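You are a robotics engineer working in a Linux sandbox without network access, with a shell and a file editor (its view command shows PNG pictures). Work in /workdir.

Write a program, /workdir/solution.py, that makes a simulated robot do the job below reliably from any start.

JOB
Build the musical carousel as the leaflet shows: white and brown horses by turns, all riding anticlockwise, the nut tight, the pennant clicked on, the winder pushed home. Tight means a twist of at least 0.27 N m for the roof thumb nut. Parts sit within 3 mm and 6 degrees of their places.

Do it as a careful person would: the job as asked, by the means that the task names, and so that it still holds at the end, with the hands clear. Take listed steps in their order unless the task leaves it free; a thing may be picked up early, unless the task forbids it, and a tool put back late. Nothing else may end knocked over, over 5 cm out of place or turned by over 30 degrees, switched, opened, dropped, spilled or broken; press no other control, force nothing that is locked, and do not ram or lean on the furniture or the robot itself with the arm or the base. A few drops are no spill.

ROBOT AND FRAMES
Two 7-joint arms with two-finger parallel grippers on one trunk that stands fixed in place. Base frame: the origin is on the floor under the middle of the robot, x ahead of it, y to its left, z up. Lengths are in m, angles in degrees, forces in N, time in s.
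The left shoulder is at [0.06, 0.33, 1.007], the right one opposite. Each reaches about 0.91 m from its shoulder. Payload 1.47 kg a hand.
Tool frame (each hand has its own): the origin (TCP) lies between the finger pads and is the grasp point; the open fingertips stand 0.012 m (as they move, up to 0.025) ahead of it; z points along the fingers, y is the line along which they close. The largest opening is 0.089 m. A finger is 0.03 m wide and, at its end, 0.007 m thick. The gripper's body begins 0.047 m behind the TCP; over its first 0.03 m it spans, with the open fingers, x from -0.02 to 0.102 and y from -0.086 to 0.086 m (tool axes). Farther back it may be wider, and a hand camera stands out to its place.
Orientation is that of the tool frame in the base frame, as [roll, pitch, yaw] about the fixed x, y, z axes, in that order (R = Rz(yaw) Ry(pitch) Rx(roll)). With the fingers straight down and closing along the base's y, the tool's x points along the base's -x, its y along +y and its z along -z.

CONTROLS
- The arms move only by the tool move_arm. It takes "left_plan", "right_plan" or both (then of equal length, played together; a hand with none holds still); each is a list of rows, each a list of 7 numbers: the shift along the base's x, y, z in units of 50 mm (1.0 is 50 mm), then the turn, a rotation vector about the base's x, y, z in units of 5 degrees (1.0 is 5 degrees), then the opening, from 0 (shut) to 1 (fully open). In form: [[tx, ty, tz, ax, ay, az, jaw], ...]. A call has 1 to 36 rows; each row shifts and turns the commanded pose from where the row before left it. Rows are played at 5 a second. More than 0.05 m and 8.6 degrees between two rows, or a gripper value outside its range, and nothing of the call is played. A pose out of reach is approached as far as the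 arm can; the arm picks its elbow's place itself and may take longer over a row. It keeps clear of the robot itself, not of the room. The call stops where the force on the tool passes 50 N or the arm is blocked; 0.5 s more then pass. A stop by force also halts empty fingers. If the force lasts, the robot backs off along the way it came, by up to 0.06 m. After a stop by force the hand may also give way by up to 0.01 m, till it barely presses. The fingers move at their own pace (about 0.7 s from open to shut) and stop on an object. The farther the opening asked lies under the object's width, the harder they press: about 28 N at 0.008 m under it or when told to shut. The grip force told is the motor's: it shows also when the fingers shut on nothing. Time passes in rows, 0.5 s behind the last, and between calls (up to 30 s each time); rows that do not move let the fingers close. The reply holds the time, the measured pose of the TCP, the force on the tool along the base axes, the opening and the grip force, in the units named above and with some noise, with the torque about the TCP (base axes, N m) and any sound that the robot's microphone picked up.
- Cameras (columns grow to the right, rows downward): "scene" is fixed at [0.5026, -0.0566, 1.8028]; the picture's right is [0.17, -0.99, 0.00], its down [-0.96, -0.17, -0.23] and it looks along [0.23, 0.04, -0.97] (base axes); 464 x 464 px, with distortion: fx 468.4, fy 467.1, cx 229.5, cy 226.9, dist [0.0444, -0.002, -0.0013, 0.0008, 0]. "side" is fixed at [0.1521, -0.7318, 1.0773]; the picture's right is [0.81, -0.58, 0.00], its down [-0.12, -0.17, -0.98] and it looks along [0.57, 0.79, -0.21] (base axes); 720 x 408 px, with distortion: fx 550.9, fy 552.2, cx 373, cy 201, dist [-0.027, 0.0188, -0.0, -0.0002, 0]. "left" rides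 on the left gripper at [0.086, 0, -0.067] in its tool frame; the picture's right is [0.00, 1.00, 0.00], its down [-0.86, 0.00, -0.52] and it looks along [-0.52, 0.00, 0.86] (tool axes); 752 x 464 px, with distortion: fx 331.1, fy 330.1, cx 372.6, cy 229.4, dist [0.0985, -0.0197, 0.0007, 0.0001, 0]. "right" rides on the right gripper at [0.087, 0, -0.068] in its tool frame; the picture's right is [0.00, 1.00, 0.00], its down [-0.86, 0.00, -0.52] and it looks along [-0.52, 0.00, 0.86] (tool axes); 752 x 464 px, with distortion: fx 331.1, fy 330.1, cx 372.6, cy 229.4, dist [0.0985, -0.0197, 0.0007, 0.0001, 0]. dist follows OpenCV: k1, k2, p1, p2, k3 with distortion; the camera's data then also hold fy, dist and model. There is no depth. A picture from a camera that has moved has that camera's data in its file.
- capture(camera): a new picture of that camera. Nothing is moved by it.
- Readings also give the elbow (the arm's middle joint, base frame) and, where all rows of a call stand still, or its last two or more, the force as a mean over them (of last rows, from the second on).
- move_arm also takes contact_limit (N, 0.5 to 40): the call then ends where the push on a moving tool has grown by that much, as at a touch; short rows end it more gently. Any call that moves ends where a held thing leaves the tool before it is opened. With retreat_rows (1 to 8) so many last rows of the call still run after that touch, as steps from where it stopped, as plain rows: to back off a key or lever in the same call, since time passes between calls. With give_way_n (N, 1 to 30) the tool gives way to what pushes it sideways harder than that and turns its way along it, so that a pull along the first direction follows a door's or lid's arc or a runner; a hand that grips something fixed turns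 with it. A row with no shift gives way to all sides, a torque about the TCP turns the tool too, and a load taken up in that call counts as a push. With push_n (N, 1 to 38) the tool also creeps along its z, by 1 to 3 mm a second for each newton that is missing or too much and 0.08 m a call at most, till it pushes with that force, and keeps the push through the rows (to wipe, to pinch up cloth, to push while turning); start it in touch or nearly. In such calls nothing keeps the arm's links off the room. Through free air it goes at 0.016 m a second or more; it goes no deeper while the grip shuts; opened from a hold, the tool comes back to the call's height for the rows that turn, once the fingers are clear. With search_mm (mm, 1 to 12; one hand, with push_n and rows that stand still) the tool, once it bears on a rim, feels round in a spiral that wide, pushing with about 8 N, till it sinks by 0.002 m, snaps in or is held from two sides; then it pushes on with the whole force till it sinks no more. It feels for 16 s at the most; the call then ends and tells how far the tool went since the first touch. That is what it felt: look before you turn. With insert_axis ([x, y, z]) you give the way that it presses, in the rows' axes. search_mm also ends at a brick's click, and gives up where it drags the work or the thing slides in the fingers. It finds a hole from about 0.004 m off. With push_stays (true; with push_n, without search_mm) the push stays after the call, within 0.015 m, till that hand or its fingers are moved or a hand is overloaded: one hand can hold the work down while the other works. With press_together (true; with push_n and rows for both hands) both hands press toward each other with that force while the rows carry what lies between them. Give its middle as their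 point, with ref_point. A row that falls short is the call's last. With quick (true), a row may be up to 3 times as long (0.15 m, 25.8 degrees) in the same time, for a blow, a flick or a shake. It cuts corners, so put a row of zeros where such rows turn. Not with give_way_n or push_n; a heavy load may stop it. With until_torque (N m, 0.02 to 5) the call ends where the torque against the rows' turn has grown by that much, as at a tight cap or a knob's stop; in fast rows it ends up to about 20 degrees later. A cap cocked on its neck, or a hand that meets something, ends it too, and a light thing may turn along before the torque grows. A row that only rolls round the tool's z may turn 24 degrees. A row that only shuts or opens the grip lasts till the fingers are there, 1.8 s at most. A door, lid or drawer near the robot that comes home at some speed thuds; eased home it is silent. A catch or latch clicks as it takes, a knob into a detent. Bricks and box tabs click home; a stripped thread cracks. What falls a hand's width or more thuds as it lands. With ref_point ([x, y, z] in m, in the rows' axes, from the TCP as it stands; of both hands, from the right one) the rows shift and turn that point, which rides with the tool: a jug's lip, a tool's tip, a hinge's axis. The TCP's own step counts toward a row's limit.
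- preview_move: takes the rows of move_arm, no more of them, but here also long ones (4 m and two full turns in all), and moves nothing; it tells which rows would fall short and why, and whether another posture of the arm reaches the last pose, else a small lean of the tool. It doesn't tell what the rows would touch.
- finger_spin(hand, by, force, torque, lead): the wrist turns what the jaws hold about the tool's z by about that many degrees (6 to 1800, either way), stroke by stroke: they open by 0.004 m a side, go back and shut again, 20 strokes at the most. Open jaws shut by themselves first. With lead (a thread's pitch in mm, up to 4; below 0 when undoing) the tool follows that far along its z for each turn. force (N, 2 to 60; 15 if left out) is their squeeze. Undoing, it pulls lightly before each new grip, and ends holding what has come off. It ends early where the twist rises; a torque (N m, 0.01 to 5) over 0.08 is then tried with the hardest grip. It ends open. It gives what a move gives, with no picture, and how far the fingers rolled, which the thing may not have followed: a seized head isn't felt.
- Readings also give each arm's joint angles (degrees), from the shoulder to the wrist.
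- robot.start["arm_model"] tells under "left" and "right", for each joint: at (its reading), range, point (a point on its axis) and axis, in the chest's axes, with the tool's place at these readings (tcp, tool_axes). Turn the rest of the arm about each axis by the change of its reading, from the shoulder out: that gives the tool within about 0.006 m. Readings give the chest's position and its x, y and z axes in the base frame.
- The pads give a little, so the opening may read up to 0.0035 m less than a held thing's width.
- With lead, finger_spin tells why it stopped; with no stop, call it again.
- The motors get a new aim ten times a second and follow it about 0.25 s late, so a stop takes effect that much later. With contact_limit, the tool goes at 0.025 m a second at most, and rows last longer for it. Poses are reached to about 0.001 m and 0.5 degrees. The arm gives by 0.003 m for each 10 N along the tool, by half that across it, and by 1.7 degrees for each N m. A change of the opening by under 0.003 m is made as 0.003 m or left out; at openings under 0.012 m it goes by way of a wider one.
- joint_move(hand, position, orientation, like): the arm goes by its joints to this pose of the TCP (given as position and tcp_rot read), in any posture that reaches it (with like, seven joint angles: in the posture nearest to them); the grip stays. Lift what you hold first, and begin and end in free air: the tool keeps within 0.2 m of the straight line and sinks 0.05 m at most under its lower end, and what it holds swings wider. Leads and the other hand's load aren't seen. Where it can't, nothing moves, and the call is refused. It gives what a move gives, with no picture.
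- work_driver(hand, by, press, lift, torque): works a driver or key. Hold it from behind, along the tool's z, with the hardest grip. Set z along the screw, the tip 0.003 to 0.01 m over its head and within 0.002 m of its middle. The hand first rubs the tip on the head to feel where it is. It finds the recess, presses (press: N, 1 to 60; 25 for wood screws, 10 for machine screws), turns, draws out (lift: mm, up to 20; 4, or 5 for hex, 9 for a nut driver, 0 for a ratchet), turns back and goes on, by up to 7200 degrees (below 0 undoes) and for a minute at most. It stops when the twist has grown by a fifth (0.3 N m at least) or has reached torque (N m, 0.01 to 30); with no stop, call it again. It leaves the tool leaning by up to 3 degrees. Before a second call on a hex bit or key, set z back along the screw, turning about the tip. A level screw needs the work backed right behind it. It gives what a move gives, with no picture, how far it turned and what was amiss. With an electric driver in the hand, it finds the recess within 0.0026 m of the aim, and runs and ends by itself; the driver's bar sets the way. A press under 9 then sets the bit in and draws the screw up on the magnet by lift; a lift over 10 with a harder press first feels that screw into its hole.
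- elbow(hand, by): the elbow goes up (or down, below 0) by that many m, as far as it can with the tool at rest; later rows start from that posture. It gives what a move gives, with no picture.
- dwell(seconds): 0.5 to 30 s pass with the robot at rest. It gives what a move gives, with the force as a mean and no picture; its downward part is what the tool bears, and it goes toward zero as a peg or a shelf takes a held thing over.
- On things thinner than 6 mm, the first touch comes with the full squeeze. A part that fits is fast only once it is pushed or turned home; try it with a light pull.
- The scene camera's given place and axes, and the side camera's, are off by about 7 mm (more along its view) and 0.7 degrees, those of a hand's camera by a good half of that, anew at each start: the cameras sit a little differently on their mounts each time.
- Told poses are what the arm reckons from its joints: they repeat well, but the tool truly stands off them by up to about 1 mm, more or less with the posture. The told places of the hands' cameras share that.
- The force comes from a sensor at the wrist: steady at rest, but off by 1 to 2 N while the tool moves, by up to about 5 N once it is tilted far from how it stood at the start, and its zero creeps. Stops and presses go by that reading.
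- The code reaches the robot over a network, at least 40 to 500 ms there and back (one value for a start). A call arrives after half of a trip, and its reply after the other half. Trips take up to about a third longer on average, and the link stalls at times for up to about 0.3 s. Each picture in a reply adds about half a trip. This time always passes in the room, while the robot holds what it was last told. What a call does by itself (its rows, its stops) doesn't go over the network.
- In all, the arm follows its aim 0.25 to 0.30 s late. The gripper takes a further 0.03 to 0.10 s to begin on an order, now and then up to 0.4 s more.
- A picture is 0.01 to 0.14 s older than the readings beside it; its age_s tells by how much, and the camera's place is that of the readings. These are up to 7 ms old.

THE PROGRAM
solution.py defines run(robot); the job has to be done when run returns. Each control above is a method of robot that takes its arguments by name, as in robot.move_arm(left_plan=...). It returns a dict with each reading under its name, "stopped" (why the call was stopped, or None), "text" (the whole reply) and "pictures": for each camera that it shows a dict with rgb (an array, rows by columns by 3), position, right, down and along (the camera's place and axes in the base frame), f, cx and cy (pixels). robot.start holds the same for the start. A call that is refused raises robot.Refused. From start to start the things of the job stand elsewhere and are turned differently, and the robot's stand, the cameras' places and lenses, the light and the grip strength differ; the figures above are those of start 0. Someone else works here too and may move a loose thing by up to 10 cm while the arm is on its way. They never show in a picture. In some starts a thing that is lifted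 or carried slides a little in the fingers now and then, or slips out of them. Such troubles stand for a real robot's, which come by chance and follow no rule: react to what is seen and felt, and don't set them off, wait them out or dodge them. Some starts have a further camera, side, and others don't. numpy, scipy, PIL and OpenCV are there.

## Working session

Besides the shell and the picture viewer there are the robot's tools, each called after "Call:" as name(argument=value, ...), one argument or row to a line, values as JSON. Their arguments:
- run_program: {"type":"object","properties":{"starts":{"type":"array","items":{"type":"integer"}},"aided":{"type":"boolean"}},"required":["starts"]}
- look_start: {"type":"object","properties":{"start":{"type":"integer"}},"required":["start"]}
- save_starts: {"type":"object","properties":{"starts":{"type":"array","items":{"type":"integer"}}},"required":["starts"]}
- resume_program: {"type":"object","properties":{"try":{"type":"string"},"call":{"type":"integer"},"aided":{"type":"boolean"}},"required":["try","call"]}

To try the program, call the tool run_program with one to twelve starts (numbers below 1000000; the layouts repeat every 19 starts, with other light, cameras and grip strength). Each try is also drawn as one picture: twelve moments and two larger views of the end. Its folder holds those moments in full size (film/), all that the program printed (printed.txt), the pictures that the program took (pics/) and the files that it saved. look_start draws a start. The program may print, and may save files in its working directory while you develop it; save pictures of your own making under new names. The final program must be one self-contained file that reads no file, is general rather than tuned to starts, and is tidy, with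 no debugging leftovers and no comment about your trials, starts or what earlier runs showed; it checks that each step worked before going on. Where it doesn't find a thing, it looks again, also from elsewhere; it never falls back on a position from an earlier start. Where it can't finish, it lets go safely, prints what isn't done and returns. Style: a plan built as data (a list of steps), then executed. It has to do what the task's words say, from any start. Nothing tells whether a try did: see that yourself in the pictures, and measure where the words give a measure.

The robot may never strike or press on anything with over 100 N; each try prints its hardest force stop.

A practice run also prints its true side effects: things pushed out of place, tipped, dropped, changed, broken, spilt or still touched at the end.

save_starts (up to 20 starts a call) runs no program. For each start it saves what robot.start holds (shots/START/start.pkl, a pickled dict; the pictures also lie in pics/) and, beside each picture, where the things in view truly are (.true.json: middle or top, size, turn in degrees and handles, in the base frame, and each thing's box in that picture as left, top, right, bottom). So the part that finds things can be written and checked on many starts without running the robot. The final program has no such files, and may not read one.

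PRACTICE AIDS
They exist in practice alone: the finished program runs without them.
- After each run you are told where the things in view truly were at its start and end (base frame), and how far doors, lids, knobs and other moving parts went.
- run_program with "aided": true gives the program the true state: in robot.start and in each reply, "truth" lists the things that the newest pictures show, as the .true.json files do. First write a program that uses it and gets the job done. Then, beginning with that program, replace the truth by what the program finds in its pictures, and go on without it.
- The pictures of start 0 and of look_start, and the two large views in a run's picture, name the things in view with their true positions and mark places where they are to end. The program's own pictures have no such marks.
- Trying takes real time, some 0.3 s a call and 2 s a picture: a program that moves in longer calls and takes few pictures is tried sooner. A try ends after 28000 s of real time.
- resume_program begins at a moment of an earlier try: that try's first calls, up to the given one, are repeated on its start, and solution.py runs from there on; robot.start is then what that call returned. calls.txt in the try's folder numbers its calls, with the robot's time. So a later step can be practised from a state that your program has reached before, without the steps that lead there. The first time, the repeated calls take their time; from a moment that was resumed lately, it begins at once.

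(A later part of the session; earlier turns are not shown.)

Call:
run_program(
  starts=[42,43,44,45,46,47,48,49,50,54],
  aided=true,
)

```text
start 42: the program ran to its end; ended at 3119 s after 1216 calls; force stops 0; side effects: none; picture: runs/036_start42/film.png
truly, at the start (base frame, m): carousel drum middle [0.706, -0.018, 0.854], turned -91.0 degrees; music movement middle [0.585, 0.151, 0.762], turned -91.0 degrees; drum cover middle [0.782, 0.262, 0.756], turned -91.0 degrees; carousel platform middle [0.622, 0.269, 0.758], turned -91.0 degrees; white carousel horse middle [0.574, -0.151, 0.797], turned -91.0 degrees; brown carousel horse middle [0.572, -0.241, 0.797], turned -91.0 degrees; white carousel horse middle [0.57, -0.331, 0.797], turned -91.0 degrees; brown carousel horse middle [0.638, -0.197, 0.797], turned -91.0 degrees; mirror column middle [0.635, -0.3, 0.792], turned -91.0 degrees; carousel roof middle [0.76, -0.293, 0.769], turned -91.0 degrees; carousel winder middle [0.66, 0.149, 0.764], turned -91.0 degrees; roof thumb nut middle [0.578, 0.077, 0.761], turned -91.0 degrees; carousel pennant middle [0.575, -0.06, 0.768], turned -91.0 degrees; carousel project board middle [0.706, -0.016, 0.751], turned -91.0 degrees
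truly, at the end (base frame, m): carousel drum middle [0.687, -0.012, 0.854], turned -81.0 degrees; music movement middle [0.692, -0.04, 0.774], turned -81.0 degrees; drum cover middle [0.687, -0.011, 0.796], turned -83.0 degrees; carousel platform middle [0.687, -0.01, 0.813], turned -80.0 degrees; white carousel horse middle [0.679, 0.036, 0.856], turned -169.0 degrees; brown carousel horse middle [0.643, -0.016, 0.856], turned -79.0 degrees; white carousel horse middle [0.696, -0.053, 0.856], turned 9.0 degrees; brown carousel horse middle [0.731, -0.001, 0.856], turned 101.0 degrees; mirror column middle [0.687, -0.011, 0.865], turned -81.0 degrees; carousel roof middle [0.687, -0.011, 0.928], turned -80.0 degrees; carousel winder middle [0.699, -0.084, 0.773], turned -81.0 degrees; roof thumb nut middle [0.687, -0.011, 0.961], turned -68.0 degrees; carousel pennant middle [0.688, -0.017, 0.985], turned -81.0 degrees
Once more, since the second white horse slipped out of the fingers.
Once more, since the second white horse has shifted too far in the fingers.
Once more, since the second white horse has shifted too far in the fingers.
Once more, since the left hand was stopped on its way.
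Once more, since the right hand fell short of its aim.
Once more, since the winder has shifted too far in the fingers.
Once more, since the drum is not to be found.
Once more, since the drum is not to be found.
Once more, since the drum is not to be found.
Once more, since the drum is not to be found.
Once more, since the drum is not to be found.
Stopped, since the drum is not to be found.
Not done: push home the winder, level the winder.

start 43: the program ran to its end; ended at 1444 s after 662 calls; force stops 0; side effects: none; picture: runs/036_start43/film.png
truly, at the start (base frame, m): carousel drum middle [0.71, -0.002, 0.854], turned -90.0 degrees; music movement middle [0.585, 0.165, 0.762], turned -90.0 degrees; drum cover middle [0.78, 0.28, 0.756], turned -90.0 degrees; carousel platform middle [0.62, 0.283, 0.758], turned -90.0 degrees; white carousel horse middle [0.581, -0.137, 0.797], turned -90.0 degrees; brown carousel horse middle [0.581, -0.227, 0.797], turned -90.0 degrees; white carousel horse middle [0.581, -0.317, 0.797], turned -90.0 degrees; brown carousel horse middle [0.646, -0.182, 0.797], turned -90.0 degrees; mirror column middle [0.645, -0.285, 0.792], turned -90.0 degrees; carousel roof middle [0.77, -0.275, 0.769], turned -90.0 degrees; carousel winder middle [0.66, 0.164, 0.764], turned -90.0 degrees; roof thumb nut middle [0.58, 0.09, 0.761], turned -90.0 degrees; carousel pennant middle [0.58, -0.047, 0.768], turned -90.0 degrees
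truly, at the end (base frame, m): carousel drum middle [0.712, 0.004, 0.854], turned -95.0 degrees; music movement middle [0.71, -0.025, 0.774], turned -96.0 degrees; drum cover middle [0.712, 0.005, 0.796], turned -95.0 degrees; carousel platform middle [0.712, 0.005, 0.813], turned -95.0 degrees; white carousel horse middle [0.711, -0.04, 0.856], turned -5.0 degrees; brown carousel horse middle [0.669, 0.007, 0.856], turned -94.0 degrees; white carousel horse middle [0.714, 0.05, 0.856], turned 175.0 degrees; brown carousel horse middle [0.759, 0.003, 0.856], turned 85.0 degrees; mirror column middle [0.712, 0.005, 0.865], turned -95.0 degrees; carousel roof middle [0.712, 0.005, 0.928], turned -95.0 degrees; carousel winder middle [0.705, -0.068, 0.773], turned -95.0 degrees; roof thumb nut middle [0.712, 0.005, 0.961], turned -85.0 degrees; carousel pennant middle [0.711, -0.001, 0.985], turned -98.0 degrees
Once more, since the first white horse sits 0.4 mm and 4.7 degrees off.
Once more, since the right hand fell short of its aim.
Once more, since the winder sits 0.8 mm and 5.5 degrees off.
Once more, since the winder sits 1.3 mm and 4.9 degrees off.
The carousel is built.

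start 44: the program ran to its end; ended at 1705 s after 828 calls; force stops 0; side effects: none; picture: runs/036_start44/film.png
truly, at the start (base frame, m): carousel drum middle [0.71, -0.002, 0.854], turned -90.0 degrees; music movement middle [0.585, 0.165, 0.762], turned -90.0 degrees; drum cover middle [0.78, 0.28, 0.756], turned -90.0 degrees; carousel platform middle [0.62, 0.283, 0.758], turned -90.0 degrees; white carousel horse middle [0.581, -0.137, 0.797], turned -90.0 degrees; brown carousel horse middle [0.581, -0.227, 0.797], turned -90.0 degrees; white carousel horse middle [0.581, -0.317, 0.797], turned -90.0 degrees; brown carousel horse middle [0.646, -0.182, 0.797], turned -90.0 degrees; mirror column middle [0.645, -0.285, 0.792], turned -90.0 degrees; carousel roof middle [0.77, -0.275, 0.769], turned -90.0 degrees; carousel winder middle [0.66, 0.164, 0.764], turned -90.0 degrees; roof thumb nut middle [0.58, 0.09, 0.761], turned -90.0 degrees; carousel pennant middle [0.58, -0.047, 0.768], turned -90.0 degrees
truly, at the end (base frame, m): carousel drum middle [0.715, 0.0, 0.854], turned -89.0 degrees; music movement middle [0.716, -0.028, 0.774], turned -89.0 degrees; drum cover middle [0.714, 0.002, 0.796], turned -89.0 degrees; carousel platform middle [0.715, 0.002, 0.813], turned -88.0 degrees; white carousel horse middle [0.717, -0.041, 0.856], turned 2.0 degrees; brown carousel horse middle [0.67, -0.002, 0.856], turned -87.0 degrees; white carousel horse middle [0.711, 0.047, 0.856], turned -175.0 degrees; brown carousel horse middle [0.76, 0.006, 0.856], turned 91.0 degrees; mirror column middle [0.715, 0.001, 0.865], turned -89.0 degrees; carousel roof middle [0.715, 0.001, 0.928], turned -88.0 degrees; carousel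 winder middle [0.716, -0.072, 0.773], turned -89.0 degrees; roof thumb nut middle [0.715, 0.002, 0.961], turned -79.0 degrees; carousel pennant middle [0.715, -0.005, 0.985], turned -87.0 degrees
Once more, since the roof slipped out of the fingers.
Once more, since the pennant sits 0.7 mm and 6.7 degrees off.
Once more, since the pennant sits 0.6 mm and 7.1 degrees off.
Once more, since the right hand fell short of its aim.
Once more, since the pennant sits 0.5 mm and 6.6 degrees off.
Once more, since the right hand fell short of its aim.
Once more, since the pennant sits 0.5 mm and 7.4 degrees off.
Once more, since the winder sits 0.7 mm and 4.2 degrees off.
The carousel is built.

start 45: the program ran to its end; ended at 1805 s after 755 calls; force stops 0; side effects: none; picture: runs/036_start45/film.png
truly, at the start (base frame, m): carousel drum middle [0.71, -0.002, 0.854], turned -90.0 degrees; music movement middle [0.585, 0.165, 0.762], turned -90.0 degrees; drum cover middle [0.78, 0.28, 0.756], turned -90.0 degrees; carousel platform middle [0.62, 0.283, 0.758], turned -90.0 degrees; white carousel horse middle [0.581, -0.137, 0.797], turned -90.0 degrees; brown carousel horse middle [0.581, -0.227, 0.797], turned -90.0 degrees; white carousel horse middle [0.581, -0.317, 0.797], turned -90.0 degrees; brown carousel horse middle [0.646, -0.182, 0.797], turned -90.0 degrees; mirror column middle [0.645, -0.285, 0.792], turned -90.0 degrees; carousel roof middle [0.77, -0.275, 0.769], turned -90.0 degrees; carousel winder middle [0.66, 0.164, 0.764], turned -90.0 degrees; roof thumb nut middle [0.58, 0.09, 0.761], turned -90.0 degrees; carousel pennant middle [0.58, -0.047, 0.768], turned -90.0 degrees; carousel project board middle [0.71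, 0.0, 0.751], turned -90.0 degrees
truly, at the end (base frame, m): carousel drum middle [0.708, 0.01, 0.854], turned -89.0 degrees; music movement middle [0.708, -0.019, 0.774], turned -90.0 degrees; drum cover middle [0.708, 0.011, 0.796], turned -89.0 degrees; carousel platform middle [0.708, 0.012, 0.813], turned -90.0 degrees; white carousel horse middle [0.709, -0.035, 0.856], turned 0.0 degrees; brown carousel horse middle [0.664, 0.009, 0.856], turned -84.0 degrees; white carousel horse middle [0.707, 0.055, 0.856], turned -177.0 degrees; brown carousel horse middle [0.752, 0.01, 0.856], turned 93.0 degrees; mirror column middle [0.708, 0.011, 0.865], turned -90.0 degrees; carousel roof middle [0.708, 0.011, 0.928], turned -90.0 degrees; carousel winder middle [0.709, -0.062, 0.773], turned -89.0 degrees; roof thumb nut middle [0.708, 0.012, 0.961], turned -78.0 degrees; carousel pennant middle [0.708, 0.005, 0.985], turned -91.0 degrees
Once more, since the cover isn't where it was.
Once more, since the platform slipped out of the fingers.
Once more, since the winder has shifted too far in the fingers.
Once more, since the winder sits 1.3 mm and 4.4 degrees off.
The carousel is built.

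start 46: the program ran to its end; ended at 1367 s after 676 calls; force stops 0; side effects: none; picture: runs/036_start46/film.png
truly, at the start (base frame, m): carousel drum middle [0.712, -0.008, 0.854], turned -90.0 degrees; music movement middle [0.587, 0.158, 0.762], turned -90.0 degrees; drum cover middle [0.781, 0.274, 0.756], turned -90.0 degrees; carousel platform middle [0.621, 0.276, 0.758], turned -90.0 degrees; white carousel horse middle [0.584, -0.144, 0.797], turned -90.0 degrees; brown carousel horse middle [0.584, -0.234, 0.797], turned -90.0 degrees; white carousel horse middle [0.584, -0.324, 0.797], turned -90.0 degrees; brown carousel horse middle [0.649, -0.189, 0.797], turned -90.0 degrees; mirror column middle [0.648, -0.292, 0.792], turned -90.0 degrees; carousel roof middle [0.773, -0.281, 0.769], turned -90.0 degrees; carousel winder middle [0.662, 0.158, 0.764], turned -90.0 degrees; roof thumb nut middle [0.582, 0.083, 0.761], turned -90.0 degrees; carousel pennant middle [0.582, -0.053, 0.768], turned -90.0 degrees; carousel project board middle [0.712, -0.006, 0.751], turned -90.0 degrees
truly, at the end (base frame, m): carousel drum middle [0.717, -0.005, 0.854], turned -92.0 degrees; music movement middle [0.716, -0.033, 0.774], turned -93.0 degrees; drum cover middle [0.717, -0.003, 0.796], turned -92.0 degrees; carousel platform middle [0.717, -0.003, 0.813], turned -91.0 degrees; white carousel horse middle [0.718, -0.048, 0.856], turned -2.0 degrees; brown carousel horse middle [0.67, -0.004, 0.856], turned -90.0 degrees; white carousel horse middle [0.715, 0.042, 0.856], turned -179.0 degrees; brown carousel horse middle [0.761, -0.001, 0.856], turned 90.0 degrees; mirror column middle [0.717, -0.003, 0.865], turned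 -93.0 degrees; carousel roof middle [0.717, -0.003, 0.928], turned -91.0 degrees; carousel winder middle [0.714, -0.077, 0.773], turned -92.0 degrees; roof thumb nut middle [0.717, -0.003, 0.961], turned -83.0 degrees; carousel pennant middle [0.716, -0.01, 0.985], turned -95.0 degrees
Once more, since the fingers didn't get hold of the movement.
Once more, since the first white horse sits 0.8 mm and 4.2 degrees off.
Once more, since the right hand fell short of its aim.
Once more, since the winder sits 0.9 mm and 4.3 degrees off.
The carousel is built.

start 47: the program ran to its end; ended at 1337 s after 634 calls; force stops 0; side effects: none; picture: runs/036_start47/film.png
truly, at the start (base frame, m): carousel drum middle [0.706, -0.008, 0.854], turned -92.0 degrees; music movement middle [0.587, 0.162, 0.762], turned -92.0 degrees; drum cover middle [0.785, 0.271, 0.756], turned -92.0 degrees; carousel platform middle [0.625, 0.279, 0.758], turned -92.0 degrees; white carousel horse middle [0.574, -0.14, 0.797], turned -92.0 degrees; brown carousel horse middle [0.571, -0.23, 0.797], turned -92.0 degrees; white carousel horse middle [0.568, -0.32, 0.797], turned -92.0 degrees; brown carousel horse middle [0.637, -0.187, 0.797], turned -92.0 degrees; mirror column middle [0.633, -0.289, 0.792], turned -92.0 degrees; carousel roof middle [0.758, -0.283, 0.769], turned -92.0 degrees; carousel winder middle [0.662, 0.159, 0.764], turned -92.0 degrees; roof thumb nut middle [0.579, 0.087, 0.761], turned -92.0 degrees; carousel pennant middle [0.575, -0.049, 0.768], turned -92.0 degrees; carousel project board middle [0.706, -0.007, 0.751], turned -92.0 degrees
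truly, at the end (base frame, m): carousel drum middle [0.711, -0.004, 0.854], turned -93.0 degrees; music movement middle [0.71, -0.032, 0.774], turned -94.0 degrees; drum cover middle [0.711, -0.003, 0.796], turned -93.0 degrees; carousel platform middle [0.711, -0.003, 0.813], turned -91.0 degrees; white carousel horse middle [0.712, -0.048, 0.856], turned -2.0 degrees; brown carousel horse middle [0.665, -0.004, 0.856], turned -91.0 degrees; white carousel horse middle [0.71, 0.04, 0.856], turned -178.0 degrees; brown carousel horse middle [0.756, -0.002, 0.856], turned 89.0 degrees; mirror column middle [0.711, -0.003, 0.865], turned -91.0 degrees; carousel roof middle [0.711, -0.003, 0.928], turned -93.0 degrees; carousel winder middle [0.707, -0.076, 0.773], turned -93.0 degrees; roof thumb nut middle [0.711, -0.003, 0.961], turned -95.0 degrees; carousel pennant middle [0.711, -0.01, 0.985], turned -95.0 degrees
Once more, since the pennant sits 2.2 mm and 1.1 degrees off.
Once more, since the winder sits 0.7 mm and 4.5 degrees off.
Once more, since the winder sits 0.6 mm and 4.7 degrees off.
Once more, since the winder sits 0.7 mm and 4.9 degrees off.
The carousel is built.

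start 48: the program ran to its end; ended at 1496 s after 681 calls; force stops 0; side effects: none; picture: runs/036_start48/film.png
truly, at the start (base frame, m): carousel drum middle [0.708, 0.017, 0.854], turned -90.0 degrees; music movement middle [0.581, 0.182, 0.762], turned -90.0 degrees; drum cover middle [0.775, 0.299, 0.756], turned -90.0 degrees; carousel platform middle [0.615, 0.301, 0.758], turned -90.0 degrees; white carousel horse middle [0.58, -0.12, 0.797], turned -90.0 degrees; brown carousel horse middle [0.581, -0.21, 0.797], turned -90.0 degrees; white carousel horse middle [0.582, -0.3, 0.797], turned -90.0 degrees; brown carousel horse middle [0.646, -0.164, 0.797], turned -90.0 degrees; mirror column middle [0.645, -0.267, 0.792], turned -90.0 degrees; carousel roof middle [0.77, -0.256, 0.769], turned -90.0 degrees; carousel winder middle [0.656, 0.183, 0.764], turned -90.0 degrees; roof thumb nut middle [0.577, 0.107, 0.761], turned -90.0 degrees; carousel pennant middle [0.578, -0.029, 0.768], turned -90.0 degrees; carousel project board middle [0.708, 0.019, 0.751], turned -90.0 degrees
truly, at the end (base frame, m): carousel drum middle [0.712, 0.023, 0.854], turned -90.0 degrees; music movement middle [0.712, -0.005, 0.774], turned -90.0 degrees; drum cover middle [0.713, 0.025, 0.796], turned -90.0 degrees; carousel platform middle [0.712, 0.025, 0.813], turned -91.0 degrees; white carousel horse middle [0.714, -0.02, 0.856], turned 0.0 degrees; brown carousel horse middle [0.67, 0.026, 0.856], turned -88.0 degrees; white carousel horse middle [0.711, 0.07, 0.856], turned -180.0 degrees; brown carousel horse middle [0.76, 0.025, 0.856], turned 90.0 degrees; mirror column middle [0.713, 0.025, 0.865], turned -90.0 degrees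; carousel roof middle [0.712, 0.025, 0.928], turned -90.0 degrees; carousel winder middle [0.712, -0.049, 0.773], turned -90.0 degrees; roof thumb nut middle [0.712, 0.025, 0.961], turned -78.0 degrees; carousel pennant middle [0.712, 0.018, 0.985], turned -92.0 degrees
Once more, since the first white horse sits 0.8 mm and 4.6 degrees off.
Once more, since the right hand fell short of its aim.
Once more, since the left hand fell short of its aim.
Once more, since the winder sits 0.1 mm and 4.5 degrees off.
The carousel is built.

start 49: the program ran to its end; ended at 2142 s after 931 calls; force stops 0; side effects: none; picture: runs/036_start49/film.png
truly, at the start (base frame, m): carousel drum middle [0.71, -0.002, 0.854], turned -90.0 degrees; music movement middle [0.585, 0.165, 0.762], turned -90.0 degrees; drum cover middle [0.78, 0.28, 0.756], turned -90.0 degrees; carousel platform middle [0.62, 0.283, 0.758], turned -90.0 degrees; white carousel horse middle [0.581, -0.137, 0.797], turned -90.0 degrees; brown carousel horse middle [0.581, -0.227, 0.797], turned -90.0 degrees; white carousel horse middle [0.581, -0.317, 0.797], turned -90.0 degrees; brown carousel horse middle [0.646, -0.182, 0.797], turned -90.0 degrees; mirror column middle [0.645, -0.285, 0.792], turned -90.0 degrees; carousel roof middle [0.77, -0.275, 0.769], turned -90.0 degrees; carousel winder middle [0.66, 0.164, 0.764], turned -90.0 degrees; roof thumb nut middle [0.58, 0.09, 0.761], turned -90.0 degrees; carousel pennant middle [0.58, -0.047, 0.768], turned -90.0 degrees; carousel project board middle [0.71, 0.0, 0.751], turned -90.0 degrees
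truly, at the end (base frame, m): carousel drum middle [0.908, -0.269, 0.852], turned -142.0 degrees; music movement middle [0.878, -0.286, 0.774], turned -143.0 degrees; drum cover middle [0.904, -0.268, 0.794], turned -142.0 degrees; carousel platform middle [0.905, -0.268, 0.81], turned -142.0 degrees; white carousel horse middle [0.876, -0.296, 0.856], turned -52.0 degrees; brown carousel horse middle [0.884, -0.233, 0.856], turned -136.0 degrees; white carousel horse middle [0.947, -0.24, 0.85], turned 139.0 degrees; brown carousel horse middle [0.939, -0.303, 0.85], turned 33.0 degrees; mirror column middle [0.91, -0.268, 0.862], turned -144.0 degrees; carousel roof middle [0.917, -0.268, 0.925], turned -142.0 degrees; carousel winder middle [0.835, -0.319, 0.775], turned -142.0 degrees; roof thumb nut middle [0.92, -0.268, 0.958], turned -134.0 degrees; carousel pennant middle [0.916, -0.272, 0.982], turned -143.0 degrees
Once more, since the winder has shifted too far in the fingers.
Once more, since the winder slipped out of the fingers.
Once more, since the right hand fell short of its aim.
Once more, since the drum is not to be found.
Once more, since the drum is not to be found.
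Once more, since the drum is not to be found.
Stopped, since the drum is not to be found.
Not done: push home the winder, level the winder.

start 50: the program ran to its end; ended at 1450 s after 690 calls; force stops 0; side effects: none; picture: runs/036_start50/film.png
truly, at the start (base frame, m): carousel drum middle [0.709, 0.016, 0.854], turned -90.0 degrees; music movement middle [0.584, 0.183, 0.762], turned -90.0 degrees; drum cover middle [0.779, 0.298, 0.756], turned -90.0 degrees; carousel platform middle [0.619, 0.301, 0.758], turned -90.0 degrees; white carousel horse middle [0.581, -0.12, 0.797], turned -90.0 degrees; brown carousel horse middle [0.581, -0.21, 0.797], turned -90.0 degrees; white carousel horse middle [0.581, -0.3, 0.797], turned -90.0 degrees; brown carousel horse middle [0.646, -0.164, 0.797], turned -90.0 degrees; mirror column middle [0.645, -0.267, 0.792], turned -90.0 degrees; carousel roof middle [0.77, -0.257, 0.769], turned -90.0 degrees; carousel winder middle [0.659, 0.182, 0.764], turned -90.0 degrees; roof thumb nut middle [0.579, 0.108, 0.761], turned -90.0 degrees; carousel pennant middle [0.579, -0.029, 0.768], turned -90.0 degrees; carousel project board middle [0.709, 0.018, 0.751], turned -90.0 degrees
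truly, at the end (base frame, m): carousel drum middle [0.715, 0.019, 0.854], turned -92.0 degrees; music movement middle [0.714, -0.01, 0.774], turned -93.0 degrees; drum cover middle [0.715, 0.02, 0.796], turned -92.0 degrees; carousel platform middle [0.715, 0.02, 0.813], turned -91.0 degrees; white carousel horse middle [0.717, -0.025, 0.856], turned -2.0 degrees; brown carousel horse middle [0.67, 0.02, 0.856], turned -89.0 degrees; white carousel horse middle [0.713, 0.065, 0.856], turned -179.0 degrees; brown carousel horse middle [0.76, 0.021, 0.856], turned 90.0 degrees; mirror column middle [0.715, 0.02, 0.865], turned -92.0 degrees; carousel roof middle [0.715, 0.02, 0.928], turned -92.0 degrees; carousel winder middle [0.712, -0.053, 0.773], turned -92.0 degrees; roof thumb nut middle [0.715, 0.02, 0.961], turned -89.0 degrees; carousel pennant middle [0.715, 0.013, 0.985], turned -93.0 degrees
Once more, since the cover slipped out of the fingers.
Once more, since the pennant sits 0.7 mm and 11.2 degrees off.
Once more, since the left hand fell short of its aim.
Once more, since the winder sits 0.6 mm and 4.9 degrees off.
The carousel is built.

start 54: the program ran to its end; ended at 1558 s after 897 calls; force stops 0; side effects: none; picture: runs/036_start54/film.png
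truly, at the start (base frame, m): carousel drum middle [0.714, 0.016, 0.854], turned -90.0 degrees; music movement middle [0.59, 0.183, 0.762], turned -90.0 degrees; drum cover middle [0.785, 0.297, 0.756], turned -90.0 degrees; carousel platform middle [0.625, 0.301, 0.758], turned -90.0 degrees; white carousel horse middle [0.586, -0.12, 0.797], turned -90.0 degrees; brown carousel horse middle [0.586, -0.21, 0.797], turned -90.0 degrees; white carousel horse middle [0.585, -0.3, 0.797], turned -90.0 degrees; brown carousel horse middle [0.65, -0.165, 0.797], turned -90.0 degrees; mirror column middle [0.649, -0.268, 0.792], turned -90.0 degrees; carousel roof middle [0.774, -0.258, 0.769], turned -90.0 degrees; carousel winder middle [0.665, 0.182, 0.764], turned -90.0 degrees; roof thumb nut middle [0.584, 0.108, 0.761], turned -90.0 degrees; carousel pennant middle [0.584, -0.029, 0.768], turned -90.0 degrees; carousel project board middle [0.714, 0.017, 0.751], turned -90.0 degrees
truly, at the end (base frame, m): carousel drum middle [0.71, 0.029, 0.854], turned -92.0 degrees; music movement middle [0.709, 0.0, 0.774], turned -94.0 degrees; drum cover middle [0.71, 0.03, 0.796], turned -92.0 degrees; carousel platform middle [0.71, 0.03, 0.813], turned -93.0 degrees; white carousel horse middle [0.709, -0.016, 0.856], turned -2.0 degrees; brown carousel horse middle [0.753, 0.03, 0.856], turned 91.0 degrees; white carousel horse middle [0.709, 0.075, 0.856], turned 178.0 degrees; brown carousel horse middle [0.665, 0.03, 0.856], turned -94.0 degrees; mirror column middle [0.71, 0.03, 0.865], turned -92.0 degrees; carousel roof middle [0.71, 0.03, 0.928], turned -94.0 degrees; carousel winder middle [0.707, -0.043, 0.773], turned -92.0 degrees; roof thumb nut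 middle [0.71, 0.03, 0.961], turned -85.0 degrees; carousel pennant middle [0.71, 0.023, 0.985], turned -92.0 degrees
Once more, since the first white horse sits 0.7 mm and 5.1 degrees off.
Once more, since the right hand fell short of its aim.
Once more, since the nut sits 2.3 mm and 0.6 degrees off.
Once more, since the nut sits 2.3 mm and 0.4 degrees off.
The carousel is built.
```

```bash
cd /workdir && ls && wc -l src/*.py
```

```text
build.py
col.py
colours.pkl
dev.py
devtail.py
dims.py
dims_src.py
ed.py
exp
fin.py
fit004.pkl
hs.py
lg.sh
off.py
old
pics
runs
sg.py
sh.py
shots
si.py
solution.py
src
st.sh
start0
sw.py
t10.py
t11.py
t12.py
t13.py
t14.py
t15.py
t16.py
t17.py
t18.py
t19.py
t2.py
t20.py
t21.py
t5.py
t6.py
t7.py
t8.py
t9.py
tl.py
tr.py
v
vw.py
   265 src/a_geom.py
   134 src/b_kit.py
   388 src/c_vision.py
   309 src/d_arm.py
   272 src/e_bench.py
   107 src/f_grip.py
   475 src/g_steps.py
    43 src/y_plan.py
    32 src/z_run.py
  2025 total
```

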